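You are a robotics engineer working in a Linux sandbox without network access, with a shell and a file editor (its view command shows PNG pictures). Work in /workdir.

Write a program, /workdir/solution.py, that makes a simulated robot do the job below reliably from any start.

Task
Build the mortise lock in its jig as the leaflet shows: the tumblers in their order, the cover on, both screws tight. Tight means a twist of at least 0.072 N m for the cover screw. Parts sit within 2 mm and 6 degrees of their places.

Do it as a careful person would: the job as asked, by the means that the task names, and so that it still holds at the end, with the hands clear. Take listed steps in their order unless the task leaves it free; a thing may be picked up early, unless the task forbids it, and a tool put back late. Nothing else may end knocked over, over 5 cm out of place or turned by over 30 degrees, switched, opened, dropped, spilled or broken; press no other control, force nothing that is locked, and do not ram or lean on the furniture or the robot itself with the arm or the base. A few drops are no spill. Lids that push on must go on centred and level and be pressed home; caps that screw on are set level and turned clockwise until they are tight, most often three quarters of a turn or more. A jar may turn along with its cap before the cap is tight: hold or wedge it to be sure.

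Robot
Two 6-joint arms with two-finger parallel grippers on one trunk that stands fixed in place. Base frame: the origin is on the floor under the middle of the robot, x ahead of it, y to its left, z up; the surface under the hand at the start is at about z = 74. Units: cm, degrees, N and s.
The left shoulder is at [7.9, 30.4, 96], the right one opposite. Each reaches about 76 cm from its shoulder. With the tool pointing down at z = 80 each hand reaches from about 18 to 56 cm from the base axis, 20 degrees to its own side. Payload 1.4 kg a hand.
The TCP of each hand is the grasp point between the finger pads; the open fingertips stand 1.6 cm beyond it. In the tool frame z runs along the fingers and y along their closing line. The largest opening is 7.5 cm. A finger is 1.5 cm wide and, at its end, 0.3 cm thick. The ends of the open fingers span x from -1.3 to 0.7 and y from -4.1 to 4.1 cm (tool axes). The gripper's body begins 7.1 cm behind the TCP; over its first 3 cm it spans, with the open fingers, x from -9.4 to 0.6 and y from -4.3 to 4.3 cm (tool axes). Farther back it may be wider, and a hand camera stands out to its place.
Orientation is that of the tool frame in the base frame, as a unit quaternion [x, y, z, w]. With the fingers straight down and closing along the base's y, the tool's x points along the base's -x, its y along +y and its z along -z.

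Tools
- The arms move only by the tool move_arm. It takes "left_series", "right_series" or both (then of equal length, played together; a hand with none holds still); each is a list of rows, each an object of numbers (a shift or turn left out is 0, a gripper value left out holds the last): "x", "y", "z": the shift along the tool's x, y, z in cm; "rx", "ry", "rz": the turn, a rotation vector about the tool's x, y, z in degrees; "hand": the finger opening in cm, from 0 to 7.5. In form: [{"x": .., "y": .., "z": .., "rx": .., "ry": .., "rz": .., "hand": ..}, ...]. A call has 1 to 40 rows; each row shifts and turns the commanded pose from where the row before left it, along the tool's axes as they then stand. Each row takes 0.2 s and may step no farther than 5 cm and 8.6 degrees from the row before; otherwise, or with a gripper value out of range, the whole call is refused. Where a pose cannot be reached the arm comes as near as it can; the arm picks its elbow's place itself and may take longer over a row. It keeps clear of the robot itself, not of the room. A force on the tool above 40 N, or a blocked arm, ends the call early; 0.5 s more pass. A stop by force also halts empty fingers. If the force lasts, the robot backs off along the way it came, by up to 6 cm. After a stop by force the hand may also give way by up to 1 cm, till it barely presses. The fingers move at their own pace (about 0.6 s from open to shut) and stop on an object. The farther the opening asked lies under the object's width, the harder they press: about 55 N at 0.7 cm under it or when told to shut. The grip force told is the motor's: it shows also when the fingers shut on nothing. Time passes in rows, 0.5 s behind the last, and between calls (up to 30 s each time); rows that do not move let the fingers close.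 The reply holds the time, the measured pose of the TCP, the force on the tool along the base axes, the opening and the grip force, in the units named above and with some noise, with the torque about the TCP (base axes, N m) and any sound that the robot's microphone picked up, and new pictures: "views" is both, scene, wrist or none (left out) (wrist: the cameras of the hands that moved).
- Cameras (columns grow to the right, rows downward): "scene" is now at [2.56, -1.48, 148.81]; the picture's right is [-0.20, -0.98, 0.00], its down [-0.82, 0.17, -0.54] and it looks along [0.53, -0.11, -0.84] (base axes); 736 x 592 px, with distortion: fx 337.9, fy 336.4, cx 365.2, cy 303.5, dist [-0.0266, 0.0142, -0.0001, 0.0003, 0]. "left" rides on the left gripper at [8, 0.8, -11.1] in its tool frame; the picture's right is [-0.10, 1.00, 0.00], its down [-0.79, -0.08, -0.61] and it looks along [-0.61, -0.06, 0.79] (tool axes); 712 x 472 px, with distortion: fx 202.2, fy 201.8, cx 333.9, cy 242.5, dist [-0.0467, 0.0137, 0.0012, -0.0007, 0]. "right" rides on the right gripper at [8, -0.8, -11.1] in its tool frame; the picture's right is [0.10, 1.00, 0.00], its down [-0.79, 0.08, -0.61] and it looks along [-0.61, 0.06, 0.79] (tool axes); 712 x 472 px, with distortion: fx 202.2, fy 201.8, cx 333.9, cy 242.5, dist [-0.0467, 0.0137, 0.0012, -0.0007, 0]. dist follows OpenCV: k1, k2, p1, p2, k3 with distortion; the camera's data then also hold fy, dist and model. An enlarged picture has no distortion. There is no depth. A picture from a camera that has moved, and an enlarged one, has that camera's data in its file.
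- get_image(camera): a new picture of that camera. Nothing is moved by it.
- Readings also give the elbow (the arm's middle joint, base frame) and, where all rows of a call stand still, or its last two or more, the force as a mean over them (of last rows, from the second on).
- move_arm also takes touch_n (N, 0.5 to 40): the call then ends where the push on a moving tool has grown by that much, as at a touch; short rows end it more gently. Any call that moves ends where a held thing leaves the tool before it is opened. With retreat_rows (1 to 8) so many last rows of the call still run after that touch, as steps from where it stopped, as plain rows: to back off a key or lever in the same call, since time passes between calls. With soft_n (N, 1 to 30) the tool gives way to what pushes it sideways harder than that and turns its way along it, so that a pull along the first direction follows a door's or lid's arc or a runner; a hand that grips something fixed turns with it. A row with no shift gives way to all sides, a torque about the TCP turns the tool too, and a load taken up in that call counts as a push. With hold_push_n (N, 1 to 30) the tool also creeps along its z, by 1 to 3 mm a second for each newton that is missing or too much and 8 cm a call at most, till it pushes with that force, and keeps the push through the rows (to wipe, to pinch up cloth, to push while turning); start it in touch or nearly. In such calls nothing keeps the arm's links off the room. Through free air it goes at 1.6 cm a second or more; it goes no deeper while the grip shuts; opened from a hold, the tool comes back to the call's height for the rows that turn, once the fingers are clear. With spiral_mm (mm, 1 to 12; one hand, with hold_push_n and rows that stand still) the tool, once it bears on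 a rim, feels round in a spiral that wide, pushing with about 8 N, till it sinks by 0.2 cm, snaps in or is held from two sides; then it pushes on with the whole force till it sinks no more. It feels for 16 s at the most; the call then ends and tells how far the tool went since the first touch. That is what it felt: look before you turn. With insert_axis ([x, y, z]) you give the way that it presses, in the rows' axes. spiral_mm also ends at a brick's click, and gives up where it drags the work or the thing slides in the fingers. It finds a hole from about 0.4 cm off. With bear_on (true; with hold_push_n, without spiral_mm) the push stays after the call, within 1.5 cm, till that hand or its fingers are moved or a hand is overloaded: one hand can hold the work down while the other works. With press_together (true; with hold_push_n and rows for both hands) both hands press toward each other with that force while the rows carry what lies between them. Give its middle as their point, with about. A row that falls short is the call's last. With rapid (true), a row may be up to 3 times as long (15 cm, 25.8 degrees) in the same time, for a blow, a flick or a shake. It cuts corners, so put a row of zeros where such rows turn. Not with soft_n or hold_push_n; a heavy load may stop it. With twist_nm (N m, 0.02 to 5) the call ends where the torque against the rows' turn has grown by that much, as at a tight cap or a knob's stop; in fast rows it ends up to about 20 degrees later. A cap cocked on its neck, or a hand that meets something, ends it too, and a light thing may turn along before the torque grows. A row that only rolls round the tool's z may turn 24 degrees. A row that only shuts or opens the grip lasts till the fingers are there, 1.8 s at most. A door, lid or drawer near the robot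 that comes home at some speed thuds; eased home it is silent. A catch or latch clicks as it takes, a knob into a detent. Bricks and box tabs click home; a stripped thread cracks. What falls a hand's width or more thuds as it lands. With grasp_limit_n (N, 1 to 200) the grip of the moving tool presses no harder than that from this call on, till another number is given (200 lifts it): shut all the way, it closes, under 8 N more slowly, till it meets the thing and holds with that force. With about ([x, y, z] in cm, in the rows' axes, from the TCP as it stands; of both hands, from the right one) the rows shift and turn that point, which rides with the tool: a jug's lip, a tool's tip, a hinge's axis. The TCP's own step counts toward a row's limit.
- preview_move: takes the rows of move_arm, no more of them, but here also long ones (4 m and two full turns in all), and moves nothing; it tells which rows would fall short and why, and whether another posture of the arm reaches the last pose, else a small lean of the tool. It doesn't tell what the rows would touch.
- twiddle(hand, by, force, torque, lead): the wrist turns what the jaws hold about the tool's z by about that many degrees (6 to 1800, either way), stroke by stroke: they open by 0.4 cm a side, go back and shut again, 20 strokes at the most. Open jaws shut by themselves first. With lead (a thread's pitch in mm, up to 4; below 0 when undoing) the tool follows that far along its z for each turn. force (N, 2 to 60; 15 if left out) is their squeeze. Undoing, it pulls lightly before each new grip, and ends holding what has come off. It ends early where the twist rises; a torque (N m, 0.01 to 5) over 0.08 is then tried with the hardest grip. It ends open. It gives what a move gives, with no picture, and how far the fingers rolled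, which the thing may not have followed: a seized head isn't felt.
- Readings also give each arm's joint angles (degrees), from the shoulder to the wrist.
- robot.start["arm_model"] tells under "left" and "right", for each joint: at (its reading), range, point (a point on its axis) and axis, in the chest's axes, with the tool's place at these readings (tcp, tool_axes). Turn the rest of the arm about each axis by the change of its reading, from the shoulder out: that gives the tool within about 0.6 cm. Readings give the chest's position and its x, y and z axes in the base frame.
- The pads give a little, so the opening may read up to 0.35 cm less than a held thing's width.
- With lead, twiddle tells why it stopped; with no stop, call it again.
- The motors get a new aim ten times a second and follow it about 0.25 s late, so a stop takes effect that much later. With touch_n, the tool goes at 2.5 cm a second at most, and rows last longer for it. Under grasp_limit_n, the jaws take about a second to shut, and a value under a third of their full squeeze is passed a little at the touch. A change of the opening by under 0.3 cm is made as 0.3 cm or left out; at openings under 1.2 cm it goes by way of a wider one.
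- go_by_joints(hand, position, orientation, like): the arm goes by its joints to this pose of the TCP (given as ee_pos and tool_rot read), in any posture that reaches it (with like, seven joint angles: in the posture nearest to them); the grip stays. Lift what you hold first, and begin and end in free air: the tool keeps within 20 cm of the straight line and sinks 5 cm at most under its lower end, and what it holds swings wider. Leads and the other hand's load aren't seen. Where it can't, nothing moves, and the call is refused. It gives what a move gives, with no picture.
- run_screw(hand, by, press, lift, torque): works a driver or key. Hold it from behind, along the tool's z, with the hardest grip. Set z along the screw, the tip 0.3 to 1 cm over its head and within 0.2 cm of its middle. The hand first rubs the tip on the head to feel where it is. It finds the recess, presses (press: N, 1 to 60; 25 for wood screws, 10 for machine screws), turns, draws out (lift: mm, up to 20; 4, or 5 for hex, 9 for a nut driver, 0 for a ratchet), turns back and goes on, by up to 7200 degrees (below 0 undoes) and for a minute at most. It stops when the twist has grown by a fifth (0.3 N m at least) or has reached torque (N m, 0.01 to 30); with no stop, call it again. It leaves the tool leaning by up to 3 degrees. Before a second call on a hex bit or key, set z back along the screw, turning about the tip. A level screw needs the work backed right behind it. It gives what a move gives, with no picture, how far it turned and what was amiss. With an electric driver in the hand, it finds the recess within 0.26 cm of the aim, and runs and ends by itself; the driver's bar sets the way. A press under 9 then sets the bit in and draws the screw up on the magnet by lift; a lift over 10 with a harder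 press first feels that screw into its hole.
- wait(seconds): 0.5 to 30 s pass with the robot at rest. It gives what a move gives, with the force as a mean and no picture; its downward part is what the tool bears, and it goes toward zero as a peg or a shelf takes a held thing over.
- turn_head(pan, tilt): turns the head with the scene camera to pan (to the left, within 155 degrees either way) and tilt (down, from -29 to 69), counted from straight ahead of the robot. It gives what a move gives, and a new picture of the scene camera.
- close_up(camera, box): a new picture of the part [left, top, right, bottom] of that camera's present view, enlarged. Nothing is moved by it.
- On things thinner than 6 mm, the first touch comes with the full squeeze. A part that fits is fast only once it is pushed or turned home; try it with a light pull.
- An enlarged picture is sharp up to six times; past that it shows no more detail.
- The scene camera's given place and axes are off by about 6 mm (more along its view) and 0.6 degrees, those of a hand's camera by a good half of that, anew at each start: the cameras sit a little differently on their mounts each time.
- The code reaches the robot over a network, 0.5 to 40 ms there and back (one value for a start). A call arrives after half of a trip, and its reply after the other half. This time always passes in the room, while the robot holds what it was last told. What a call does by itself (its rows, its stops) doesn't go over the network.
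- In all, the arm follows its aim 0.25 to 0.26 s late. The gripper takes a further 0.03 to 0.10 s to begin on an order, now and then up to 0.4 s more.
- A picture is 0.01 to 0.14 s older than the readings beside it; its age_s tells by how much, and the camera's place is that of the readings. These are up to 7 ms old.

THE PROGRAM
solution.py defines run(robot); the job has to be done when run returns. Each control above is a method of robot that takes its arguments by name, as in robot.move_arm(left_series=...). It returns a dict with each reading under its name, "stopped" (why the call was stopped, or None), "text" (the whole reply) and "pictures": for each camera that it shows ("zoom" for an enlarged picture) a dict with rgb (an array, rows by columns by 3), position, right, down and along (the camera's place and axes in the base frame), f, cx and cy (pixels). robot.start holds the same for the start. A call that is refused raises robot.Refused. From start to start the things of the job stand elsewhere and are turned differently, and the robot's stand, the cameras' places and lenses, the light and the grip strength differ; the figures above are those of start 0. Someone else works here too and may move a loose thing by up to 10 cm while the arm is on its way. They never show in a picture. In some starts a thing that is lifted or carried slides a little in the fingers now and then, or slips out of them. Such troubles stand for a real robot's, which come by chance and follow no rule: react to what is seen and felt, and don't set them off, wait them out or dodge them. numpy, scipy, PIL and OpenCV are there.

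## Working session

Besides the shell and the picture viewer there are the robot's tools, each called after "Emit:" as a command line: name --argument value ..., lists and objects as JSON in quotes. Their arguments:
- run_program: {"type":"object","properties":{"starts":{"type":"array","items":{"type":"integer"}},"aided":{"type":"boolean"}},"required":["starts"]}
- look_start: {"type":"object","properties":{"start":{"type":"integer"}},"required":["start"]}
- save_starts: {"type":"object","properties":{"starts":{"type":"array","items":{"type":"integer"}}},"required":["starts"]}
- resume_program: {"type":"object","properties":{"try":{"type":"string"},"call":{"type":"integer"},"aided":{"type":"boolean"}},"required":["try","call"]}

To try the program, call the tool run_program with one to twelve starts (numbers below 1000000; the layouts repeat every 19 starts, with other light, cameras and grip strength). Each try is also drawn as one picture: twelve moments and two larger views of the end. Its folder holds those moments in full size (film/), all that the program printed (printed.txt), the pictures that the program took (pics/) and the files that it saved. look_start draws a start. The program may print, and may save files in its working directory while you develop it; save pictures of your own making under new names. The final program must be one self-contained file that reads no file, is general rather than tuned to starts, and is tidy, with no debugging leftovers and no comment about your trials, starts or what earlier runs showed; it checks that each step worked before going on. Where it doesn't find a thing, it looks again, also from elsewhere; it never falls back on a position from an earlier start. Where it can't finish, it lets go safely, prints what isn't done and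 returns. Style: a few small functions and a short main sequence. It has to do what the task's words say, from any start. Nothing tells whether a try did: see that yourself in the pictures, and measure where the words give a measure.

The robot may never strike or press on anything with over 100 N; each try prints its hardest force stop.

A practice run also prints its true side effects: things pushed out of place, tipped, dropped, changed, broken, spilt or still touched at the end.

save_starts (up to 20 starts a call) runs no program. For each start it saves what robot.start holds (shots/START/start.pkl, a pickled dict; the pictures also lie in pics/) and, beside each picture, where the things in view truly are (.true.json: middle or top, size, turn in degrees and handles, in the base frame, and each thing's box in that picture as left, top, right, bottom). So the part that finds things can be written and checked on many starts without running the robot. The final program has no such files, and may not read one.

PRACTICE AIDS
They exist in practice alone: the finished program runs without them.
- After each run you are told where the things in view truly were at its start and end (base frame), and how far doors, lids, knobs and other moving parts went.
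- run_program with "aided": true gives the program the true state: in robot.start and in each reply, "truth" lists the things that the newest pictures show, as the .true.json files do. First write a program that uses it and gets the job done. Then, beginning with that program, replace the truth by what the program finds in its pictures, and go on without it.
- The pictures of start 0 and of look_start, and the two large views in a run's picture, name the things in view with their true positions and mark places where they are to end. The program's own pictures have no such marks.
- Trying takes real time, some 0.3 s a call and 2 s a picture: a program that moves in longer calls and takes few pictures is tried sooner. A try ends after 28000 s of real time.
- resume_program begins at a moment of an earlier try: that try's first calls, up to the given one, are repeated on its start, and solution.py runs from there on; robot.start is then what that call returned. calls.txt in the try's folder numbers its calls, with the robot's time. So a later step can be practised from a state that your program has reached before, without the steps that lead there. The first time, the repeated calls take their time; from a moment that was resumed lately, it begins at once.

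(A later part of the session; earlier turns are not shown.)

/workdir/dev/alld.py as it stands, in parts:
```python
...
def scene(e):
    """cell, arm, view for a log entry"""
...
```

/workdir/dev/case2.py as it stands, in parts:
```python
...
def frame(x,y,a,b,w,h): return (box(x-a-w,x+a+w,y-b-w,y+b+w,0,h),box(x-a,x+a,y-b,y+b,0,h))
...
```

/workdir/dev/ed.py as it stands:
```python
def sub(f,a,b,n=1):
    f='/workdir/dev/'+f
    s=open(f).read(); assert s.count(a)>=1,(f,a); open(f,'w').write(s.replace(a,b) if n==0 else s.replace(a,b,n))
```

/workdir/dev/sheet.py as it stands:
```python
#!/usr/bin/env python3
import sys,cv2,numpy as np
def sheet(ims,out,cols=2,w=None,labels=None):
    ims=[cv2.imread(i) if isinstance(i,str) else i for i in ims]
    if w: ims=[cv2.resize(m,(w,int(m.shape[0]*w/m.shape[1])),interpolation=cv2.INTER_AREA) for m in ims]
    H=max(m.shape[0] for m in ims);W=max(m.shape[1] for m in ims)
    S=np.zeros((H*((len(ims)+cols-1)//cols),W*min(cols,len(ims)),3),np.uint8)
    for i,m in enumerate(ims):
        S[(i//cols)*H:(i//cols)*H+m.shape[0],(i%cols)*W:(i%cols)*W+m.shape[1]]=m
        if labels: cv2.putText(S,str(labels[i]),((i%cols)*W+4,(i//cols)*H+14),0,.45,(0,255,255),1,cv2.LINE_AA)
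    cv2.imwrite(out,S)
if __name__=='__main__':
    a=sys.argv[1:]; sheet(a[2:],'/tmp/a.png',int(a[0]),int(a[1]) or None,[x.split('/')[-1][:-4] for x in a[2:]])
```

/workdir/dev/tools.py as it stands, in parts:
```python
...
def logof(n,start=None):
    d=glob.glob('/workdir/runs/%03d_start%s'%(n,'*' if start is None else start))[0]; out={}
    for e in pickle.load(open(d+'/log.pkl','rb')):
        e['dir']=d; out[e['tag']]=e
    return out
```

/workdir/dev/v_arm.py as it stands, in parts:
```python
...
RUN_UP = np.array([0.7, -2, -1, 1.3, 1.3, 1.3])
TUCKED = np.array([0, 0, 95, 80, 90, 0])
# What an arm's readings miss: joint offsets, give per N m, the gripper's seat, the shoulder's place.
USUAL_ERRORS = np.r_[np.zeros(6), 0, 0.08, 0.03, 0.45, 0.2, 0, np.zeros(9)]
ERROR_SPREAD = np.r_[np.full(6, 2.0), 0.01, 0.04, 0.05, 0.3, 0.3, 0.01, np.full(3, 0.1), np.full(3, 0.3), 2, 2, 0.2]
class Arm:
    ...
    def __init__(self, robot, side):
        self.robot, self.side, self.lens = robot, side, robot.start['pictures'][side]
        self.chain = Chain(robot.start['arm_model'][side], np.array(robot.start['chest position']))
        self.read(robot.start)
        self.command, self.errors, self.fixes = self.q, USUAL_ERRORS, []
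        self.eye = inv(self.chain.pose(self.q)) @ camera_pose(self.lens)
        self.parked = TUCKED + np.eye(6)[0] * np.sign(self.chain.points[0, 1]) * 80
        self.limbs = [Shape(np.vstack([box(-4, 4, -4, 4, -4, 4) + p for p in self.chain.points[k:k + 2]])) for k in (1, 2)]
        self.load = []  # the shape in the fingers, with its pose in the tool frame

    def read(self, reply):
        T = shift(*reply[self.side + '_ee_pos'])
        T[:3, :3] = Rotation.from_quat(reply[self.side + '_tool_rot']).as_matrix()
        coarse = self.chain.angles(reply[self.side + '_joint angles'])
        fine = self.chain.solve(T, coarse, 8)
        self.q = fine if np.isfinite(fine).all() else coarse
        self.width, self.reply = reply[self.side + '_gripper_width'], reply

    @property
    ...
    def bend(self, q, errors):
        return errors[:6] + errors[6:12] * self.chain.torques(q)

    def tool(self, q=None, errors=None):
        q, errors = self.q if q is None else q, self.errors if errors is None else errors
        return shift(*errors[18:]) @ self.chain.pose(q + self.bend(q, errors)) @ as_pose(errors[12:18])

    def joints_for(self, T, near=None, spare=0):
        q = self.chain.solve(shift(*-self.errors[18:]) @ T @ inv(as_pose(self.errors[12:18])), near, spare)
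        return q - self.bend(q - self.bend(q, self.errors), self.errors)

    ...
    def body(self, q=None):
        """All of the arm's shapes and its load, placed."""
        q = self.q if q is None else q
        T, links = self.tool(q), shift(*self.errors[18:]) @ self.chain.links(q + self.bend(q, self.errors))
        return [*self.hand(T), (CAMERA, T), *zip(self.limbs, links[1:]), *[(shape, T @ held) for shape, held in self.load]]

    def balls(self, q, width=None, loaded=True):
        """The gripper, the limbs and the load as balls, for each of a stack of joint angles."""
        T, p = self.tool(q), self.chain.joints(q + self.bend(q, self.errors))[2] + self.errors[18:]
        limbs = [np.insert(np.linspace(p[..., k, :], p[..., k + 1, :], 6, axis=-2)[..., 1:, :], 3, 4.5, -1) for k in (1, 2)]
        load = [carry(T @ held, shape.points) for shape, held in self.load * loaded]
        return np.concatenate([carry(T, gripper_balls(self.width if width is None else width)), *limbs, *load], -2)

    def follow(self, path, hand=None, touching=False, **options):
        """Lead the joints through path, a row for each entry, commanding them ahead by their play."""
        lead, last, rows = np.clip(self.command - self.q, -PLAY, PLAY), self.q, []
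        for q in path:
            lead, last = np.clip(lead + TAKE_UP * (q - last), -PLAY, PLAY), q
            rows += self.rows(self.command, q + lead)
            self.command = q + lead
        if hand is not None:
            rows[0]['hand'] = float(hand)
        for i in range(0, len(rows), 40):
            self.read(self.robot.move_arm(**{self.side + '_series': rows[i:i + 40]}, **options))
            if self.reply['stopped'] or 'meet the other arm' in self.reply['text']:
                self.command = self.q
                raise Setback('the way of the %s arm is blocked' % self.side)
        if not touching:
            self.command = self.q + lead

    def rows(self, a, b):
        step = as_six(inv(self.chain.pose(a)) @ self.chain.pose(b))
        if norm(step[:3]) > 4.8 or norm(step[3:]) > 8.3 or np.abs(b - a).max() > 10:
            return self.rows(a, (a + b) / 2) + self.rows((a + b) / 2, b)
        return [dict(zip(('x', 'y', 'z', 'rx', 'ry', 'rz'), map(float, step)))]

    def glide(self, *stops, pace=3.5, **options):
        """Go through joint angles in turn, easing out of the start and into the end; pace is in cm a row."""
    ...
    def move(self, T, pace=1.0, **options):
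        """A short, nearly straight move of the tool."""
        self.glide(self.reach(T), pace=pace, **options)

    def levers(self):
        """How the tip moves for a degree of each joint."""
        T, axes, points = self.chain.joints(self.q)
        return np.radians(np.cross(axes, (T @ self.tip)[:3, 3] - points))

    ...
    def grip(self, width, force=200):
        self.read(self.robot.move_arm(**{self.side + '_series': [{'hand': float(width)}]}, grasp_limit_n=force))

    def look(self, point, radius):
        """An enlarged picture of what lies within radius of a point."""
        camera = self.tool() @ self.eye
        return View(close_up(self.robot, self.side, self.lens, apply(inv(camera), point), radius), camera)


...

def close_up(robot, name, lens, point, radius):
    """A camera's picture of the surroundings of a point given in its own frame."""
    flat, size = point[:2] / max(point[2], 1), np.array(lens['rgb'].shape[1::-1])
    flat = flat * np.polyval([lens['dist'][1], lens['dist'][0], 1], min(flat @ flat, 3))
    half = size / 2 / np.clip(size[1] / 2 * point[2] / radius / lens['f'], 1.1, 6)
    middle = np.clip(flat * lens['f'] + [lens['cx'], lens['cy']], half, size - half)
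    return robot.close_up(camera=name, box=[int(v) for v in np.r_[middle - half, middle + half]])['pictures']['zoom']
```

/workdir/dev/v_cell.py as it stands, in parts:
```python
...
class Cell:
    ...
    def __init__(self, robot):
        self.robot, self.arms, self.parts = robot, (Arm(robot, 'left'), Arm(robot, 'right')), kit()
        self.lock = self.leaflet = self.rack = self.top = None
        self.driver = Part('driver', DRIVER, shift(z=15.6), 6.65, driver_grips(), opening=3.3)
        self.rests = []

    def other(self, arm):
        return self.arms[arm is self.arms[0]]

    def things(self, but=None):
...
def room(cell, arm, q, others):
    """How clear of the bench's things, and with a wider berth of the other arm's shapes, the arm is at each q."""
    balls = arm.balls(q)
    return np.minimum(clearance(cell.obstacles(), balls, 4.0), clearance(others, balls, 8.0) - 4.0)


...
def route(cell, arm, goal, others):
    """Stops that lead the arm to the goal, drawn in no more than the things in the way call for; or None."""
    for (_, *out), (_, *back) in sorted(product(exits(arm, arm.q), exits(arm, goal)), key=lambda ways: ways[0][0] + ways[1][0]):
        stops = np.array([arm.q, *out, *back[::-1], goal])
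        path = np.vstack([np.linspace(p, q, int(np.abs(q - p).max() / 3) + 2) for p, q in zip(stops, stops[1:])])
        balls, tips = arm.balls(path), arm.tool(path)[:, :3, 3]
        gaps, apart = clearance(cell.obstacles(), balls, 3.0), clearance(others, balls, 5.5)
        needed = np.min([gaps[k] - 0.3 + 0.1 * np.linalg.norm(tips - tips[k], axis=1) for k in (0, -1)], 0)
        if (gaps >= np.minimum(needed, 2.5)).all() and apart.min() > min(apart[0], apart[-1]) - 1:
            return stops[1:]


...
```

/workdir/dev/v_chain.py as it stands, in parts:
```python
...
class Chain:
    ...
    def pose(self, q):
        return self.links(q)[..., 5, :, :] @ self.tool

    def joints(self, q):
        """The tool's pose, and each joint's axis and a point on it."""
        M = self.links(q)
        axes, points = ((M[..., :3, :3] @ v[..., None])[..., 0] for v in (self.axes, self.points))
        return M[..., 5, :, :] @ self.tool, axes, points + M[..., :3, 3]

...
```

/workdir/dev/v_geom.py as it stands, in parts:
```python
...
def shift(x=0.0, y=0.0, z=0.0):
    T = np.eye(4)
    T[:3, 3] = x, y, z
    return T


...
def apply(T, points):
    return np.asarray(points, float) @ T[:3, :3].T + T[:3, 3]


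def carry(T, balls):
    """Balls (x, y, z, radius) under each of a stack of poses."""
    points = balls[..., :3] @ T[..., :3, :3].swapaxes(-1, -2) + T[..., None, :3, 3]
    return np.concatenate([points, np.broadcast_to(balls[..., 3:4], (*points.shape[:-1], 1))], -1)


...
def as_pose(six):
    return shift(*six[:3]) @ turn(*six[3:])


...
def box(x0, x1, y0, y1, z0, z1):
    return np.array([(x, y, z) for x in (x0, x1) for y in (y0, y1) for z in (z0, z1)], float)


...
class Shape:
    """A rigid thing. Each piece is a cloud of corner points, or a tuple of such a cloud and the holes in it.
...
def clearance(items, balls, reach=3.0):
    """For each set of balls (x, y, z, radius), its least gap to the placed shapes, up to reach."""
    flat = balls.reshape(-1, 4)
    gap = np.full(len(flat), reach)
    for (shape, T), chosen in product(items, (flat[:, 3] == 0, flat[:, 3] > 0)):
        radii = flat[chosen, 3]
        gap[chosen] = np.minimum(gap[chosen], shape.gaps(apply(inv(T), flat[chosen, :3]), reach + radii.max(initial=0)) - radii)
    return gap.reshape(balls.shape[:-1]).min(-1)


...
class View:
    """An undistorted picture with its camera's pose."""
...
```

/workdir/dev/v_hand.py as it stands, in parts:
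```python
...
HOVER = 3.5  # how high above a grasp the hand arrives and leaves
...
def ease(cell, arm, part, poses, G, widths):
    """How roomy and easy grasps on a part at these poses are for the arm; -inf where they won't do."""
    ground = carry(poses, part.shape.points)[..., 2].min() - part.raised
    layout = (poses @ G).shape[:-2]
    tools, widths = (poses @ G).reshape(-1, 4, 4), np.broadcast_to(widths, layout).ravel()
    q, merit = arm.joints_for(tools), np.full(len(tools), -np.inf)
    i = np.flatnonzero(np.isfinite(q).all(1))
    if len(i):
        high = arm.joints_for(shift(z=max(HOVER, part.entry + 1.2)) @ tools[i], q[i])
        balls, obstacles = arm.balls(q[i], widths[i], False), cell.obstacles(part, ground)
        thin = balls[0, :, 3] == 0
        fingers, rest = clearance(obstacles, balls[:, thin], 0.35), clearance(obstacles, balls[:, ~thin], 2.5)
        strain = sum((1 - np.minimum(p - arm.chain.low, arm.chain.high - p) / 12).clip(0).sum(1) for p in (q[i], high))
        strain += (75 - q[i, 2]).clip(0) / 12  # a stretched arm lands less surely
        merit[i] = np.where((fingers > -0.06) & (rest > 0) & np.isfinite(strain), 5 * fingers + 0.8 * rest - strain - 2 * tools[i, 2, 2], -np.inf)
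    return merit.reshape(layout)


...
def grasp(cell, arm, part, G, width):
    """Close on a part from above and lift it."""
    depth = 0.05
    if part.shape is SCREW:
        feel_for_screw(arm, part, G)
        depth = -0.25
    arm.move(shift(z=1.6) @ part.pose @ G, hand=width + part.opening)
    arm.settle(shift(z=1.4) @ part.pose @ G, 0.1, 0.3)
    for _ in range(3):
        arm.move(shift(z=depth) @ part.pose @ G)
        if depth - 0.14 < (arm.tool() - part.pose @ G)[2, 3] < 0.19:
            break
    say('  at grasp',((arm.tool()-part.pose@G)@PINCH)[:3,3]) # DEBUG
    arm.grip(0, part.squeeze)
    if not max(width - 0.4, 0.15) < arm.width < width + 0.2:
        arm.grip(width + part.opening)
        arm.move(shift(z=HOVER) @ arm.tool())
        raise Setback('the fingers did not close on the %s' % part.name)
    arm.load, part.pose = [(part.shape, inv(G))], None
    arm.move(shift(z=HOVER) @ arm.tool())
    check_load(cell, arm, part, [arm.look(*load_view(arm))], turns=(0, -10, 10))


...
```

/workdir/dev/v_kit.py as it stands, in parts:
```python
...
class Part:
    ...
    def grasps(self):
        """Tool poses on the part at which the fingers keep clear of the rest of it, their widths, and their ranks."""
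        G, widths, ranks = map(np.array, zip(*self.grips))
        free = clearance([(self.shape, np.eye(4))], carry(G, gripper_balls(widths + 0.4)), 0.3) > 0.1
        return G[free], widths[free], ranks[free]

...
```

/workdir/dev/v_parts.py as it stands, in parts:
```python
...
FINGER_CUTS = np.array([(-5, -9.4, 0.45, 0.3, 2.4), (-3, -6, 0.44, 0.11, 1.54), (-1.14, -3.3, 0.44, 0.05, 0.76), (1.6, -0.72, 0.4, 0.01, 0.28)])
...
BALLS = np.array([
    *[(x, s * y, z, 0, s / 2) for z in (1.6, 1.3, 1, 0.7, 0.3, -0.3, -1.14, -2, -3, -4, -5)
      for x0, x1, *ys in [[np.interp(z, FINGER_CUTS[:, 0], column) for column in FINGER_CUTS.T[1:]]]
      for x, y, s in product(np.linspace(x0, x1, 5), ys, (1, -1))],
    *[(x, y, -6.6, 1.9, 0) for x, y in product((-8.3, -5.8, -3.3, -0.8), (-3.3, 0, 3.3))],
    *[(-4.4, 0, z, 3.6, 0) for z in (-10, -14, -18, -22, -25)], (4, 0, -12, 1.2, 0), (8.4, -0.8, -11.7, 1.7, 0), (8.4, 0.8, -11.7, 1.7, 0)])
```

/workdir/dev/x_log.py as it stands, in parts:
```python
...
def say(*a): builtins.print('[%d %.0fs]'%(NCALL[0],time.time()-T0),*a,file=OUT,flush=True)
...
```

```bash
cd /workdir/dev; cat v_drive.py v_job.py x_log.py x_log2.py; cat alld.py; cat show.py | head -60
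```

```text
# ---------------------------------------------------------------- driving the screws

RECESS = 0, 0, 1.76  # the mouth of a screw's recess
DRIVEN = 0.4  # how high a screw's tip is in the lock once its head bears on the cover
PULL_OUT = 1, 2.5, 4, 5.5, 7, 8.2  # heights by which the driver leaves its rack


def plan_driver(cell):
    """The best arm and grasp for the driver, and how to turn it over each screw."""
    driver, turns, plans = cell.driver, np.array(turned()), []
    G, widths, _ = driver.grasps
    for arm in cell.arms:
        there = [ease(cell, arm, driver, (cell.lock @ shift(*hole, -1) @ inv(TIP) @ turns)[:, None], G, widths) for hole in SCREW_HOLES]
        merit = ease(cell, arm, driver, driver.pose, G, widths + driver.opening) + sum(m.max(0) for m in there)
        k = merit.argmax()
        plans.append((merit[k], arm, G[k], [turn(z=yaw_of(cell.lock)) @ turns[m[:, k].argmax()] for m in there]))
    merit, *plan = max(plans, key=lambda p: p[0])
    if not np.isfinite(merit):
        raise Setback('the driver cannot be reached')
    return plan


def take_driver(cell):
    """Close in on the driver, looking twice, and draw it straight up out of its rack. Returns the arm and the turns."""
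    driver = cell.driver
    arm, G, turns = plan_driver(cell)
    travel(cell, arm, arm.joints_for(driver.pose @ G @ shift(z=-10)), hand=7.5)
    for reach, back in (3, 4), (1, 0):
        T, quality = refine([arm.look(driver.middle, 11)], DRIVER, driver.pose, shift(*driver.middle), (1, 1, 0.5, 1.5, 1.5, 5),
                            cell.blockers(but=driver), reach)
        if quality < 0.55:
            driver.pose = cell.rack = None
            raise Setback('the driver is not where it was')
        driver.pose = T
        arm.move(T @ G @ shift(z=-back), pace=2)
    arm.move(T @ G)
    arm.grip(0)
    if abs(arm.width - 4.2) > 0.3:
        arm.grip(7.5)
        arm.move(T @ G @ shift(z=-10), pace=2)
        raise Setback('the fingers did not close on the driver')
    arm.load, driver.pose = [(DRIVER, inv(arm.tool()) @ T)], None
    for height in PULL_OUT:
        arm.move(tool_for(arm, T, height))
    for _ in range(3):
        if (check_load(cell, arm, driver, [arm.look(*load_view(arm))]) - T)[2, 3] > driver.entry + 0.8:
            return arm, turns
        arm.move(tool_for(arm, T, PULL_OUT[-1] + 0.3))
    raise Setback('the driver does not come out of its rack')


def sight_bit(cell, arm, screw):
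    """Let the other camera look at the bit and the screw from two sides, and note where both are."""
    other, head, driver = cell.other(arm), apply(screw.pose, RECESS), arm.tool() @ arm.load[0][1]
    views = watch(cell, [other], head + [0, 0, 1.5], 4.5)
    post_observer(cell, arm, arm.q, np.linspace(head - [0, 0, 0.3], head + [0, 0, 4], 5), views[0].pose[:3, 3])
    views += watch(cell, [other], head + [0, 0, 1.5], 4.5)
    driver, quality = refine(views, DRIVER, driver, driver @ TIP, (0.4, 0.4, 0.4, 0.5, 0.5, 0.5), cell.things(), 0.8)
    if quality < 0.5:
        raise Setback('the bit is not to be seen')
    arm.load = [(DRIVER, inv(arm.tool()) @ driver)]
    fits = [refine(views, SCREW, T, T, (0.05, 0.05, 0.2, 3, 3, 1), cell.blockers(but=screw), 0.1)
            for T in (cell.lock @ screw.seat @ shift(z=z - screw.seat[2, 3]) for z in (DRIVEN, DRIVEN + 0.45))]
    screw.pose = max(fits, key=lambda f: f[1])[0]


def tighten(cell, arm, screw, rotation):
    """Press the driver onto a screw till its clutch clicks and the head is seen to bear on the cover."""
    def bit_at(height):
        return tool_for(arm, shift(*apply(screw.pose, RECESS)) @ inv(TIP) @ rotation, height)
    travel(cell, arm, arm.joints_for(bit_at(3.5)))
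    post_observer(cell, arm, arm.reach(bit_at(1.3)), apply(screw.pose, np.linspace((0, 0, 1.5), (0, 0, 6), 5)))
    clicked = False
    for _ in range(7):
        arm.settle(bit_at(0), 0.25, 0.3, above=1.3)
        sight_bit(cell, arm, screw)
        say('  screw',as_six(inv(cell.lock)@screw.pose)) # DEBUG
        if clicked and (inv(cell.lock) @ screw.pose)[2, 3] < DRIVEN + 0.15:
            screw.tight = True
            return arm.move(bit_at(3.5))
        arm.settle(bit_at(0), 0.08, 0.17, above=0.35, tries=10)
        arm.press((bit_at(-0.3), (0, 0, -2)), (bit_at(-0.6), (0, 0, -13)), sink=(arm.tool() - bit_at(-0.1))[2, 3], hold=24)
        clicked = 'click' in arm.reply['text']
        say('  drive',clicked,((arm.tool()-bit_at(0))@arm.tip)[:3,3],rotvec(arm.tool()@inv(bit_at(0))),arm.reply[arm.side+'_ft_force']) # DEBUG
        arm.follow(np.linspace(arm.command, arm.q, 4))
        arm.move(shift(z=1.5) @ arm.tool())
    raise Setback('the %s does not get tight' % screw.name)


def put_driver_back(cell, arm):
    """Look at the rack from a step back, feel for its hole, lower the driver into it and let go."""
    driver = cell.driver
    travel(cell, arm, arm.joints_for(tool_for(arm, cell.rack @ shift(x=-10) @ driver.seat, PULL_OUT[-1] + 0.5)))
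    view = arm.look(apply(cell.rack, (0, -3, 3)), 12)
    check_load(cell, arm, driver, [view])
    rack, quality = refine([view], RACK, cell.rack, cell.rack, (1, 1, 0.3, 0.7, 0.7, 5), arm.body(), 3)
    if quality < 0.45:
        raise Setback('the rack is not to be seen')
    cell.rack = rack
    for angle, distance in [(0, 0), *product(range(0, 360, 60), [0.55]), *product(range(0, 360, 30), [1.1])]:
        home = shift(*apply(turn(z=angle), (distance, 0, 0)) + rack[:3, 3]) @ turn(z=yaw_of(rack)) @ driver.seat
        arm.move(tool_for(arm, home, PULL_OUT[-1]), pace=2)
        arm.settle(tool_for(arm, home, driver.entry), 0.15, 0.3, above=0.6)
        arm.press((tool_for(arm, home, driver.entry - 2), (0, 0, -0.5)), sink=1.0)
        say('  rack',((arm.tool()-tool_for(arm,home))@arm.tip)[:3,3]) # DEBUG
        if ((arm.tool() - tool_for(arm, home)) @ arm.tip)[2, 3] < driver.entry - 1:
            break
        arm.follow([arm.q])
    else:
        raise Setback('the driver does not go into its rack')
    for height in 3, 1.5, 0, -0.2:
        arm.move(tool_for(arm, home, height))
    arm.grip(7.5)
    arm.load, driver.pose = [], home
    arm.move(arm.tool() @ shift(z=-10), pace=2)


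# ---------------------------------------------------------------- the job

def fetch_and_fit(cell, part):
    """Take a part to its seat, by way of a better place on the bench where no one grasp serves."""
    seats = cell.lock @ part.seat @ np.array(part.same)
    for _ in range(4):
        if part.pose is None:
            take_stock(cell)
        if part.pose is None:
            raise Setback('the %s is not to be seen' % part.name)
        arm, G, width, goal = approach(cell, part, seats)
        grasp(cell, arm, part, G, width)
        if (goal == seats).all((1, 2)).any():
            return put_in(cell, arm, part, goal)
        put_down(cell, arm, part, goal)
    raise Setback('the %s cannot be taken in a way that suits its seat' % part.name)


def drive_screws(cell):
    if cell.rack is None:
        take_stock(cell)
    arm, turns = take_driver(cell)
    for screw, rotation in zip(cell.parts[-2:], turns):
        if not screw.tight:
            tighten(cell, arm, screw, rotation)
    put_driver_back(cell, arm)


def free_hands(cell, part):
    """After a setback, put down what a hand still holds."""
    for arm in cell.arms:
        if arm.load:
            arm.grip(0, part.squeeze)
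        if arm.load and arm.width < 0.2:
            part.pose, arm.load = arm.tool() @ arm.load[0][1], []
            arm.move(shift(z=HOVER) @ arm.tool(), hand=3)
            if part is not cell.driver:
                seat = min(cell.lock @ part.seat @ np.array(part.same), key=lambda T: norm(rotvec(inv(T) @ part.pose)))
                near, part.pose = alike(part.shape, part.pose, seat, 4, 30), None
                if near:
                    part.pose = seat
                    try:
                        check_seated(cell, arm, part, seat)
                    finally:
                        part.pose = seat if part.done else None
        if arm.load and part is cell.driver:
            put_driver_back(cell, arm)
        elif arm.load:
            set_aside(cell, arm, part)


def persist(cell, step, part=None, tries=5):
    """Go through a step, and again after each setback."""
    for _ in range(tries):
        try:
            free_hands(cell, part)
            return part is not None and part.done or step()
        except (Setback, cell.robot.Refused) as setback:
            say(trace()) # DEBUG
            print('setback:', setback)
            reason = setback
    raise reason


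def run(robot):
    cell = Cell(robot)
    try:
        persist(cell, lambda: take_stock(cell))
        for arm in cell.arms:
            persist(cell, lambda: calibrate(cell, arm))
        for part in cell.parts:
            mark(part.name) # DEBUG
            try: persist(cell, lambda: fetch_and_fit(cell, part), part, 4) # DEBUG
            except Setback: say('SKIPPED',part.name); part.pose=None if any(a.load for a in cell.arms) else part.pose; [(a.grip(7),setattr(a,'load',[])) for a in cell.arms if a.load] # DEBUG
        mark('driver') # DEBUG
        persist(cell, lambda: drive_screws(cell), cell.driver)
        park(cell)
        print('The lock is built.')
    except Setback as setback:
        print('Giving up:', setback)
    except Exception: say(trace()) # DEBUG
    mark('end') # DEBUG


import sys,pickle,time,builtins,traceback
np.set_printoptions(suppress=True,linewidth=200,precision=2)
LOG=[]; CELL=[None]; T0=time.time()
def keep(v,tag,**k):
    LOG.append(dict(tag=tag,f=v.f,centre=v.centre,pose=v.pose,**k)); v.tag=tag
    cv2.imwrite('p_%s.jpg'%tag,v.rgb[...,::-1],[cv2.IMWRITE_JPEG_QUALITY,97])
    return v
def snap():
    c=CELL[0]
    return dict(lock=c.lock,leaflet=c.leaflet,rack=c.rack,rests=[s.corners for s,_ in c.rests],parts=[(p.pose,p.done) for p in c.parts+[c.driver]],
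        arms=[dict(q=a.q,command=a.command,width=a.width,errors=a.errors,eye=a.eye,fixes=list(a.fixes),load=[([p.shape for p in c.parts+[c.driver]].index(s),h) for s,h in a.load]) for a in c.arms],calls=NCALL[0])
def restore(c,s,move=True):
    c.lock,c.leaflet,c.rack=s['lock'],s['leaflet'],s['rack']; c.rests=[(Shape(x),np.eye(4)) for x in s['rests']]
    if c.rack is not None: c.driver.pose=c.rack@c.driver.seat
    for p,(T,d) in zip(c.parts+[c.driver],s['parts']): p.pose,p.done=T,d
    for a,d in zip(c.arms,s['arms']):
        a.q,a.command,a.width,a.errors,a.eye,a.fixes=d['q'],d['command'],d['width'],d['errors'],d['eye'],d['fixes']; a.load=[((c.parts+[c.driver])[i].shape,h) for i,h in d['load']]
NCALL=[0]
class Counting:
    def __init__(s,r): s.r=r; s.start=r.start; s.Refused=r.Refused
    def __getattr__(s,n):
        f=getattr(s.r,n)
        def g(*a,**k):
            NCALL[0]+=1; out=f(*a,**k)
            if out.get('stopped'): say('  STOPPED',n,out['stopped'])
            return out
        return g
def trace(): return ' < '.join('%s:%d'%(f.name,f.lineno) for f in traceback.extract_tb(sys.exc_info()[2])[::-1] if f.name!='g')+' '+repr(sys.exc_info()[1])
def save():
    pickle.dump(LOG,open('log.pkl','wb'))
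OUT=open('log.txt','w')
def say(*a): builtins.print('[%d %.0fs]'%(NCALL[0],time.time()-T0),*a,file=OUT,flush=True)
_look=Arm.look
def look(self,point,radius):
    return keep(_look(self,point,radius),'%04d%s'%(NCALL[0],self.side[0]),state=snap(),point=point,radius=radius)
Arm.look=look
_survey=survey
def survey(robot): return keep(_survey(robot),'%04dtop'%NCALL[0],state=snap())
_init=Cell.__init__
def init(self,robot):
    _init(self,Counting(robot)); CELL[0]=self
    pickle.dump(dict(robot.start,pictures={k:dict(p,rgb=np.zeros(p['rgb'].shape[:2]+(0,))) for k,p in robot.start['pictures'].items()}),open('start.pkl','wb'))
Cell.__init__=init
_vol=view_of_lock
def view_of_lock(cell,arm,point,radius,*a,**k):
    before=arm.tool()@arm.eye; v,q=_vol(cell,arm,point,radius,*a,**k)
    say('lock',v.tag,'q %.2f'%q,as_six(shift(*-np.array(point))@v.pose@inv(before)@shift(*point))); LOG[-1]['anchored']=v.pose
    return v,q
_ff=find_fingers
def find_fingers(arm):
    e=arm.eye; _ff(arm); say('eye',as_six(arm.eye@inv(e)))


def traced(name,show):
    f=globals()[name]
    def g(*a,**k):
        t=time.time(); out=f(*a,**k)
        try: say(name,*show(out,*a,**k))
        except Exception as e: say(name,'??',repr(e))
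        return out
    globals()[name]=g
def tilt_of(T): return np.degrees(np.arccos(np.clip(abs(T[2,2]),0,1)))
def gdesc(T):
    h=np.degrees(np.arctan2(-T[0,1],T[1,1])); return 'h%.0f t%.0f'%(h,np.degrees(np.arcsin(T[0,2]*np.cos(np.radians(h))+T[1,2]*np.sin(np.radians(h)))))
traced('choose_move',lambda o,c,p,g,*a,**k:[p.name,None] if o is None else [p.name,o[0].side,'w',o[2],'pick',gdesc(p.pose@o[1]),'place',gdesc(o[3]@o[1]),'e%.0f'%o[0].joints_for(o[3]@o[1])[2]])
def fitted(v,s,T):
    if s is RACK: return 'rack'
    for e in LOG[-4:]:
        if e['tag'] in [x.tag for x in v]: e['fitted']=[([p.shape for p in CELL[0].parts+[CELL[0].driver]].index(SCREW if s is SCREW_GLINT else s),T)]
    return ','.join(x.tag for x in v)
traced('refine',lambda o,v,s,T,*a,**k:[fitted(v,s,o[0]),'q %.2f'%o[1],as_six(shift(*-apply(T,s.middle))@o[0]@inv(T)@shift(*apply(T,s.middle)))])
traced('spot',lambda o,c,a,p,r:[p.name,o,p.middle,'yaw %.0f tilt %.0f'%(yaw_of(p.pose),tilt_of(p.pose))])
traced('seated',lambda o,p,T,s,*a:[o,as_six(shift(*-apply(s,p.shape.middle))@T@inv(s)@shift(*apply(s,p.shape.middle)))])
traced('post_observer',lambda o,c,a,q,m,*e:[gdesc(c.other(a).tool()),((c.other(a).tool()@c.other(a).eye)[:3,3]-m.mean(0)).round(),'own',((a.tool(q)@a.eye)[:3,3]-m.mean(0)).round()])
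_settle=Arm.settle
def settle(self,T,*a,**k):
    seq=[]; f=self.follow
    def g(path,*b,**kk):
        r=f(path,*b,**kk); seq.append(','.join('%.0f'%x for x in ((self.tool()-T)@self.tip)[:3,3]*100)); return r
    self.follow=g
    try: _settle(self,T,*a,**k)
    finally: del self.follow
    say('  settle',' '.join(seq))
Arm.settle=settle
_grip=Arm.grip
def grip(self,w,*a,**k):
    _grip(self,w,*a,**k); say('  grip',round(w,2),self.width,self.reply[self.side+'_gripper_force'])
Arm.grip=grip
def mark(tag): LOG.append(dict(tag=tag,state=snap())); say('=====',tag); save()
def resumed(robot,n,tag):
    import glob
    cell=Cell.__new__(Cell); d=glob.glob('/workdir/runs/%03d_*'%n)[0]
    class R: start=pickle.load(open(d+'/start.pkl','rb'))
    _init(cell,R); CELL[0]=cell; cell.robot=Counting(robot); pickle.dump(R.start,open('start.pkl','wb'))
    L={e['tag']:e for e in pickle.load(open(d+'/log.pkl','rb'))}; restore(cell,L[tag]['state']); NCALL[0]=L[tag]['state']['calls']
    for a in cell.arms: a.robot=cell.robot
    e=[e for t,e in L.items() if t.endswith('top')][-1]
    cell.top=keep(View(dict(rgb=cv2.imread(d+'/p_%s.jpg'%e['tag'])[...,::-1],f=e['f'],cx=e['centre'][0],cy=e['centre'][1]),e['pose']),e['tag'],state=snap())
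    return cell
from tools import *
for n in 'v_geom v_case v_parts v_chain v_arm v_scene v_kit v_cell v_hand v_drive v_job'.split():
    if os.path.exists('/workdir/dev/'+n+'.py'): exec(compile(open('/workdir/dev/'+n+'.py').read(),n,'exec'))
import tools; tools.View=View
def restore(c,s):
    c.lock,c.leaflet,c.rack=s['lock'],s['leaflet'],s['rack']; c.rests=[(Shape(x),np.eye(4)) for x in s['rests']]
    if c.rack is not None: c.driver.pose=c.rack@c.driver.seat
    for p,(T,d) in zip(c.parts+[c.driver],s['parts']): p.pose,p.done=T,d
    for a,d in zip(c.arms,s['arms']):
        a.q,a.command,a.width,a.errors,a.eye,a.fixes=d['q'],d['command'],d['width'],d['errors'],d['eye'],d['fixes']; a.load=[((c.parts+[c.driver])[i].shape,h) for i,h in d['load']]
def scene(e):
    """cell, arm, view for a log entry"""
    class R: start=pickle.load(open('/workdir/shots/0/start.pkl','rb'))
    if os.path.exists(e['dir']+'/start.pkl'): R.start=pickle.load(open(e['dir']+'/start.pkl','rb'))
    c=Cell(R); restore(c,e['state'])
    if 'f' not in e: return c,None,None
    v=View(dict(rgb=cv2.imread(e['dir']+'/p_%s.jpg'%e['tag'])[...,::-1],f=e['f'],cx=e['centre'][0],cy=e['centre'][1]),e['pose'])
    a=c.arms[e['tag'][-1]=='r']; a.look=lambda *x: v
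    return c,a,v
#!/usr/bin/env python3
"""show.py run[:start] cols tags... : pictures with the state's overlay (r: raw)"""
from alld import *
n,_,s=sys.argv[1].partition(':'); L=logof(int(n),s or None); cols=int(sys.argv[2]); ims=[]; tags=list(L)
for t in sys.argv[3:]:
    raw=t.startswith('r'); t=t.lstrip('r'); t=[k for k in tags if k.startswith('%04d'%int(t))][0]
    c,a,v=scene(L[t]); v.pose=L[t].get('anchored',v.pose)
    items=L[t].get('fitted'); items=[((c.parts+[c.driver])[i].shape,T) for i,T in items] if items else [(s,T) for s,T in c.blockers() if s in [p.shape for p in c.parts+[c.driver]]]
    im=v.rgb[...,::-1].copy() if raw else overlay(v,items+([(LOCK,c.lock)] if 'anchored' in L[t] and os.environ.get('LOCK') else []),sp=4)
    im=cv2.resize(im,(712,472),interpolation=cv2.INTER_AREA); cv2.putText(im,t,(5,20),0,.7,(0,255,255),2); ims.append(im)
while len(ims)%cols: ims.append(ims[0]*0)
im=np.vstack([np.hstack(ims[k:k+cols]) for k in range(0,len(ims),cols)]); f=min(1,float(os.environ.get('W',1500))/im.shape[1])
cv2.imwrite('/tmp/a.png',cv2.resize(im,None,fx=f,fy=f,interpolation=cv2.INTER_AREA))
```

```bash
cd /workdir/dev; cat tools.py | head -70; cat ed.py; cat t7.py; python3 - <<'E'
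from alld import *
L=logof(48,'57'); c,a,v=scene(L['end'])
a=c.arms[1]; print(a.chain.points.round(1)); print(a.chain.axes.round(2)); print(a.chain.at, a.chain.tool.round(2)); print(a.chain.low,a.chain.high)
E
```

```text
import pickle,json,glob,os,sys,time
from v_geom import *
from sheet import sheet
np.set_printoptions(suppress=True,linewidth=200,precision=3)
def rd(n): return glob.glob('/workdir/runs/%03d_*'%n)[0]
def load(n):
    d=rd(n); out={}
    for e in pickle.load(open(d+'/log.pkl','rb')):
        p=dict(e['pic']); p['rgb']=cv2.imread(d+'/p_%s.png'%e['tag'])[...,::-1]; v=View(p); v.e=e; out[e['tag']]=v
    return out
def loadpic(f):
    p=json.load(open(f+'.json')); p['rgb']=cv2.imread(f+'.png')[...,::-1]; return View(p)
def rectify(v,T,z,x0,x1,y0,y1,s,grid=1):
    xs=np.arange(x1,x0,-1/s);ys=np.arange(y1,y0,-1/s)
    P=np.stack(np.broadcast_arrays(xs[:,None],ys[None],z),-1)
    im=cv2.remap(v.rgb,v.pixels(apply(T,P)).astype(np.float32),None,cv2.INTER_CUBIC)[...,::-1].copy()
    o=im.copy()
    for x in np.arange(np.ceil(x0/grid)*grid,x1,grid):
        r=int(round((x1-x)*s));cv2.line(o,(0,r),(im.shape[1],r),(0,255,255),1);cv2.putText(im,'%g'%round(x,2),(0,r-2),0,.4,(0,0,255),1)
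    for y in np.arange(np.ceil(y0/grid)*grid,y1,grid):
        c=int(round((y1-y)*s));cv2.line(o,(c,0),(c,im.shape[0]),(0,255,255),1);cv2.putText(im,'%g'%round(y,2),(c+2,10),0,.4,(0,0,255),1)
    return cv2.addWeighted(im,.75,o,.25,0)
def overlay(v,items,up=1,crop=None,sp=3):
    im=v.rgb[...,::-1].copy()
    if up!=1: im=cv2.resize(im,None,fx=up,fy=up,interpolation=cv2.INTER_CUBIC)
    allp=[]
    for k,(S,T) in enumerate(items):
        eye=apply(inv(T),v.pose[:3,3]); P,_=S.edges(eye,sp/up/v.scale(apply(T,S.middle))); px=v.pixels(apply(T,P)); px=px[v.holds(px,0)]; allp.append(px)
        q=np.round((px+.5)*up-.5).astype(int); im[q[:,1],q[:,0]]=[(0,0,255),(0,255,255),(255,0,255),(0,255,0)][k%4]
    if crop is not None and len(allp[0]):
        a=(np.maximum(allp[0].min(0)-crop,0)*up).astype(int);b=((allp[0].max(0)+crop)*up).astype(int); im=im[a[1]:b[1],a[0]:b[0]]
    return im

def match_edges(view, pixels, normals, spread):
    """Offset of the likeliest picture edge from each model edge point, and a weight for it."""
    reach = int(2.5 * spread + 2)
    step = view.steps(pixels, normals, reach)
    left, mid, right = step[:, :-2], step[:, 1:-1], step[:, 2:]
    peak = (mid >= left) & (mid > right)
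    offset = np.arange(1 - reach, reach) + (0.5 * (right - left) / np.maximum(2 * mid - left - right, 1e-6)).clip(-1, 1)
    score = peak * mid ** 2 / (mid ** 2 + 25) * mid ** 0.25 / 2 * np.exp(-0.5 * (offset / spread) ** 2)
    best = score.argmax(1)
    rows = np.arange(len(best))
    return offset[rows, best], score[rows, best]


def load2(n,start=None):
    d=glob.glob('/workdir/runs/%03d_start%s'%(n,'*' if start is None else start))[0]; out={}
    for e in pickle.load(open(d+'/log.pkl','rb')):
        v=View(dict(rgb=cv2.imread(d+'/p_%s.png'%e['tag'])[...,::-1],f=e['f'],cx=e['centre'][0],cy=e['centre'][1]),e['pose']); v.e=e; out[e['tag']]=v
    return out

def tops():
    out={}
    for d in sorted(glob.glob('/workdir/runs/01[4-5]_start*')):
        n,s=os.path.basename(d).split('_start'); out[int(s)]=lambda n=int(n),s=s: load2(n,s)['top']
    return out
def truth(s):
    out={}
    for f in glob.glob('/workdir/shots/%d/**/*.true.json'%(s%19),recursive=True):
        for t in json.load(open(f))['things']:
            k=t['name']
            if k in out and np.linalg.norm(np.subtract(out[k]['centre'],t['centre']))>1: k+='2'
            out[k]=t
    return out

def logof(n,start=None):
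    d=glob.glob('/workdir/runs/%03d_start%s'%(n,'*' if start is None else start))[0]; out={}
    for e in pickle.load(open(d+'/log.pkl','rb')):
        e['dir']=d; out[e['tag']]=e
def sub(f,a,b,n=1):
    f='/workdir/dev/'+f
    s=open(f).read(); assert s.count(a)>=1,(f,a); open(f,'w').write(s.replace(a,b) if n==0 else s.replace(a,b,n))
from alld import *
def gdesc(T):
    h=np.degrees(np.arctan2(-T[0,1],T[1,1])); return 'h%.0f t%.0f'%(h,np.degrees(np.arcsin(T[0,2]*np.cos(np.radians(h))+T[1,2]*np.sin(np.radians(h)))))
class R:
    start=pickle.load(open('/workdir/shots/0/start.pkl','rb'))
T=tops()
for s in (map(int,sys.argv[1:]) if sys.argv[1:] else T):
    c=Cell(R); top=T[s](); import alld
    alld.survey=lambda r: top; alld.park=lambda c: None
    f='/tmp/stock%d.pkl'%s
    if os.path.exists(f):
        d=pickle.load(open(f,'rb')); c.top=top; c.lock,c.leaflet,c.rack=d[:3]; c.rests=[(Shape(x),np.eye(4)) for x in d[3]]
        for p,P in zip(c.parts,d[4]): p.pose=P
    else:
        try: take_stock(c)
        except Setback as e: print(s,e); continue
        pickle.dump((c.lock,c.leaflet,c.rack,[x.corners for x,_ in c.rests],[p.pose for p in c.parts]),open(f,'wb'))
    out=[]; t0=time.time()
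    for p in c.parts:
        seats=c.lock@p.seat@np.array(p.same); o=''
        if p.pose is None: o='MISSING'
        else:
            for k in range(4):
                try: pl=choose_move(c,p,seats)
                except Setback: o+=' NONE %s'%p.middle[:2].round(); break
                o+=pl[0].side[0]
                if (pl[3]==seats).all((1,2)).any():
                    e=pl[0].joints_for(pl[3]@pl[1])[2]
                    if e<60: o+=' e%.0f'%e
                    break
                p.pose=pl[3]
            else: o+=' FAIL'
        if len(o)>1: out.append(p.name+' '+o)
        p.pose=seats[0]; p.done=True
    print(s,'%.0fs'%(time.time()-t0),'; '.join(out),flush=True)
[[  6.  -30.   91.9]
 [  8.  -30.   96. ]
 [  4.7 -30.  122.2]
 [ 29.4 -30.3 127.2]
 [ 33.4 -30.4 119.8]
 [ 29.4 -30.3 116.3]]
[[ 0.    0.    1.  ]
 [ 0.01  1.    0.  ]
 [ 0.01  1.    0.  ]
 [ 0.01  1.    0.  ]
 [-1.    0.01 -0.  ]
 [ 0.    0.01 -1.  ]]
[-0.67 -7.19 99.53 87.55 89.3  -1.55] [[ -1.    -0.02   0.    25.07]
 [ -0.02   1.     0.01 -30.17]
 [ -0.     0.01  -1.   103.16]
 [  0.     0.     0.     1.  ]]
[-110.  -83.   30.  -83.    7. -113.] [110. 113. 170.  83. 173. 113.]
```

```bash
cd /workdir/dev; mkdir -p bak48; cp v_*.py x_log*.py bak48/; cat > /tmp/e1.py <<'E'
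from ed import sub
sub('v_geom.py',"(flat[:, 3] == 0, flat[:, 3] > 0)","(flat[:, 3] < 0.5, flat[:, 3] >= 0.5)")
sub('v_parts.py',"""    *[(x, s * y, z, 0, s / 2) for z in (1.6, 1.3, 1, 0.7, 0.3, -0.3, -1.14, -2, -3, -4, -5)
      for x0, x1, *ys in [[np.interp(z, FINGER_CUTS[:, 0], column) for column in FINGER_CUTS.T[1:]]]
      for x, y, s in product(np.linspace(x0, x1, 5), ys, (1, -1))],
""","""    *[(x, s * y, z, 0.13, s / 2) for z, count in [*product((1.47, -1.14, -2, -3, -4, -5), [5]), *product(np.arange(1.3, -1, -0.17), [2])]
      for x0, x1, y0, y1 in [[np.interp(z, FINGER_CUTS[:, 0], column) for column in FINGER_CUTS.T[1:]]]
      for x, y, s in product(np.linspace(x0 + 0.15, x1 - 0.12, count), (y0 + 0.13, y1 - 0.13), (1, -1))],
""")
sub('v_hand.py',"thin = balls[0, :, 3] == 0","thin = balls[0, :, 3] < 0.5")
sub('v_arm.py',"""        self.limbs = [Shape(np.vstack([box(-4, 4, -4, 4, -4, 4) + p for p in self.chain.points[k:k + 2]])) for k in (1, 2)]
        self.load = []  # the shape in the fingers, with its pose in the tool frame
""","""        _, shoulder, elbow, wrist, motor, _ = self.chain.points
        lines = np.linspace(shoulder, elbow, 6), np.linspace(elbow, wrist, 6), np.array([motor, motor - 3 * self.chain.axes[4]])
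        self.limbs = [np.insert(line, 3, radius, 1) for line, radius in zip(lines, (4.5, 4.5, 3.7))]
        self.shells = [Shape(np.vstack([box(-r, r, -r, r, -r, r) * 0.88 + p for *p, r in limb[[0, -1]]])) for limb in self.limbs]
        self.load = []  # the shape in the fingers, with its pose in the tool frame
        self.other, self.berth = None, BERTH
""")
sub('v_arm.py',"TUCKED = np.array([0, 0, 95, 80, 90, 0])\n","TUCKED = np.array([0, 0, 95, 80, 90, 0])\nBERTH = 4.5  # the gap that the arms keep between them, to begin with\n")
sub('v_arm.py',"""        self.width, self.reply = reply[self.side + '_gripper_width'], reply
""","""        self.width = reply[self.side + '_gripper_width']

    def call(self, control, **options):
        \"\"\"Use a control of the robot. Both arms take in its readings, for an arm at rest creeps too.\"\"\"
        self.reply = getattr(self.robot, control)(**options)
        self.read(self.reply)
        self.other.read(self.reply)
""")
sub('v_arm.py',"*zip(self.limbs, links[1:])","*zip(self.shells, links[1:])")
sub('v_arm.py',"""        T, p = self.tool(q), self.chain.joints(q + self.bend(q, self.errors))[2] + self.errors[18:]
        limbs = [np.insert(np.linspace(p[..., k, :], p[..., k + 1, :], 6, axis=-2)[..., 1:, :], 3, 4.5, -1) for k in (1, 2)]
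""","""        links = self.links(q)
        T, limbs = self.tool_at(links), [carry(links[..., k, :, :], limb) for k, limb in enumerate(self.limbs, 1)]
""")
sub('v_arm.py',"""        q, errors = self.q if q is None else q, self.errors if errors is None else errors
        return shift(*errors[18:]) @ self.chain.pose(q + self.bend(q, errors)) @ as_pose(errors[12:18])
""","""        return self.tool_at(self.links(q, errors), errors)
""")
sub('v_arm.py',"""    def tool(self, q=None, errors=None):""","""    def links(self, q=None, errors=None):
        q, errors = self.q if q is None else q, self.errors if errors is None else errors
        return shift(*errors[18:]) @ self.chain.links(q + self.bend(q, errors))

    def tool_at(self, links, errors=None):
        return links[..., 5, :, :] @ self.chain.tool @ as_pose((self.errors if errors is None else errors)[12:18])

    def tool(self, q=None, errors=None):""")
sub('v_arm.py',"""        q = self.q if q is None else q
        T, links = self.tool(q), shift(*self.errors[18:]) @ self.chain.links(q + self.bend(q, self.errors))
""","""        links = self.links(q)
        T = self.tool_at(links)
""")
sub('v_arm.py',"""            self.read(self.robot.move_arm(**{self.side + '_series': rows[i:i + 40]}, **options))
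            if self.reply['stopped'] or 'meet the other arm' in self.reply['text']:
                self.command = self.q
""","""            self.call('move_arm', **{self.side + '_series': rows[i:i + 40]}, **options)
            crowded = 'meet the other arm' in self.reply['text']
            if crowded or self.reply['stopped']:
                say('  BLOCKED',self.reply['text'][:700]) # DEBUG
                self.command, self.berth = self.q, self.berth + 1.5 * crowded
""")
sub('v_arm.py',"""        self.read(self.robot.move_arm(**{self.side + '_series': [{'hand': float(width)}]}, grasp_limit_n=force))
""","""        self.call('move_arm', **{self.side + '_series': [{'hand': float(width)}]}, grasp_limit_n=force)
""")
sub('v_arm.py',"""        camera = self.tool() @ self.eye
        return View(close_up(self.robot, self.side, self.lens, apply(inv(camera), point), radius), camera)
""","""        self.call('close_up', camera=self.side, box=frame_around(self.lens, apply(inv(self.tool() @ self.eye), point), radius))
        return View(self.reply['pictures']['zoom'], self.tool() @ self.eye)
""")
sub('v_arm.py','''def close_up(robot, name, lens, point, radius):
    """A camera's picture of the surroundings of a point given in its own frame."""''','''def frame_around(lens, point, radius):
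    """The part of a camera's picture that shows the surroundings of a point given in its own frame."""''')
sub('v_arm.py',"""    return robot.close_up(camera=name, box=[int(v) for v in np.r_[middle - half, middle + half]])['pictures']['zoom']
""","""    return [int(v) for v in np.r_[middle - half, middle + half]]
""")
sub('v_arm.py',"""    def levers(self):""","""    def lift(self, height, **options):
        \"\"\"Straight up or, where the joints don't allow that, up by the shoulder alone.\"\"\"
        q = self.joints_for(shift(z=height) @ self.tool(), self.q, 4.5)
        self.glide(q if np.isfinite(q).all() else self.q + np.eye(6)[1] * height / self.levers()[1, 2], pace=1.0, **options)

    def levers(self):""")
sub('v_cell.py',"""        self.rests = []

    def other(self, arm):
        return self.arms[arm is self.arms[0]]
""","""        self.rests = []
        self.arms[0].other, self.arms[1].other = self.arms[::-1]
""")
for f in 'v_cell.py v_hand.py v_drive.py'.split(): sub(f,"cell.other(arm)","arm.other",0)
sub('x_log2.py',"c.other(a)","a.other",0)
sub('v_cell.py',"clearance(others, balls, 8.0) - 4.0)","clearance(others, balls, berth + 4) - berth)")
sub('v_cell.py',"    balls = arm.balls(q)\n    return np.min","    balls, berth = arm.balls(q), max(arm.berth, arm.other.berth)\n    return np.min")
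sub('v_cell.py',"clearance(others, balls, 5.5)","clearance(others, balls, max(arm.berth, arm.other.berth) + 1.5)")
sub('v_hand.py',"arm.move(shift(z=HOVER) @ arm.tool())","arm.lift(HOVER)",0)
sub('v_job.py',"arm.move(shift(z=HOVER) @ arm.tool(), hand=3)","arm.lift(HOVER, hand=3)",0)
sub('v_drive.py',"arm.move(shift(z=1.5) @ arm.tool())","arm.lift(1.5)",0)
E
PYTHONPATH=. python3 /tmp/e1.py; grep -n "other(" *.py | grep -v "^x[0-9]" | grep -v "^t[0-9]" | head; python3 - <<'E'
from alld import *
L=logof(48,'57'); c,a,v=scene(L['end'])
for a in c.arms: print(a.limbs[2].round(1), a.balls(a.q).shape, len(a.body()))
import pickle
print(c.robot.start.keys())
for p in c.parts: print(p.name, len(p.grips), len(p.grasps[0]))
E
grep -n "close_up" -m2 -A0 /workdir/runs/048_start57/calls.txt; ls /workdir/runs/048_start57 | grep -v "^p_"
```

```text
[[ 39.6  37.6 112.8   3.7]
 [ 42.5  38.3 112.7   3.7]] (266, 4) 7
[[ 33.4 -30.4 119.8   3.7]
 [ 36.4 -30.4 119.8   3.7]] (266, 4) 7
dict_keys(['stopped', 'text', 'clock', 'left_ee_pos', 'left_tool_rot', 'left_ft_force', 'left_ft_torque', 'left_gripper_width', 'left_gripper_force', 'left_joint angles', 'left_elbow', 'right_ee_pos', 'right_tool_rot', 'right_ft_force', 'right_ft_torque', 'right_gripper_width', 'right_gripper_force', 'right_joint angles', 'right_elbow', 'chest position', 'chest axes', 'head pan, tilt', 'pictures', 'arm_model'])
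switch 84 84
motor 84 84
latch 210 125
spring 84 84
follower 1008 462
cam 1008 890
rocker 1008 972
deadbolt 126 122
brass tumbler 42 42
black tumbler 42 42
steel tumbler 42 42
cover 504 414
left screw 95 95
right screw 95 95
4:4 9.4 s close_up
5:5 9.4 s close_up
calls.txt
film
film.png
log.pkl
log.txt
pics
printed.txt
solution.py
start.pkl
```

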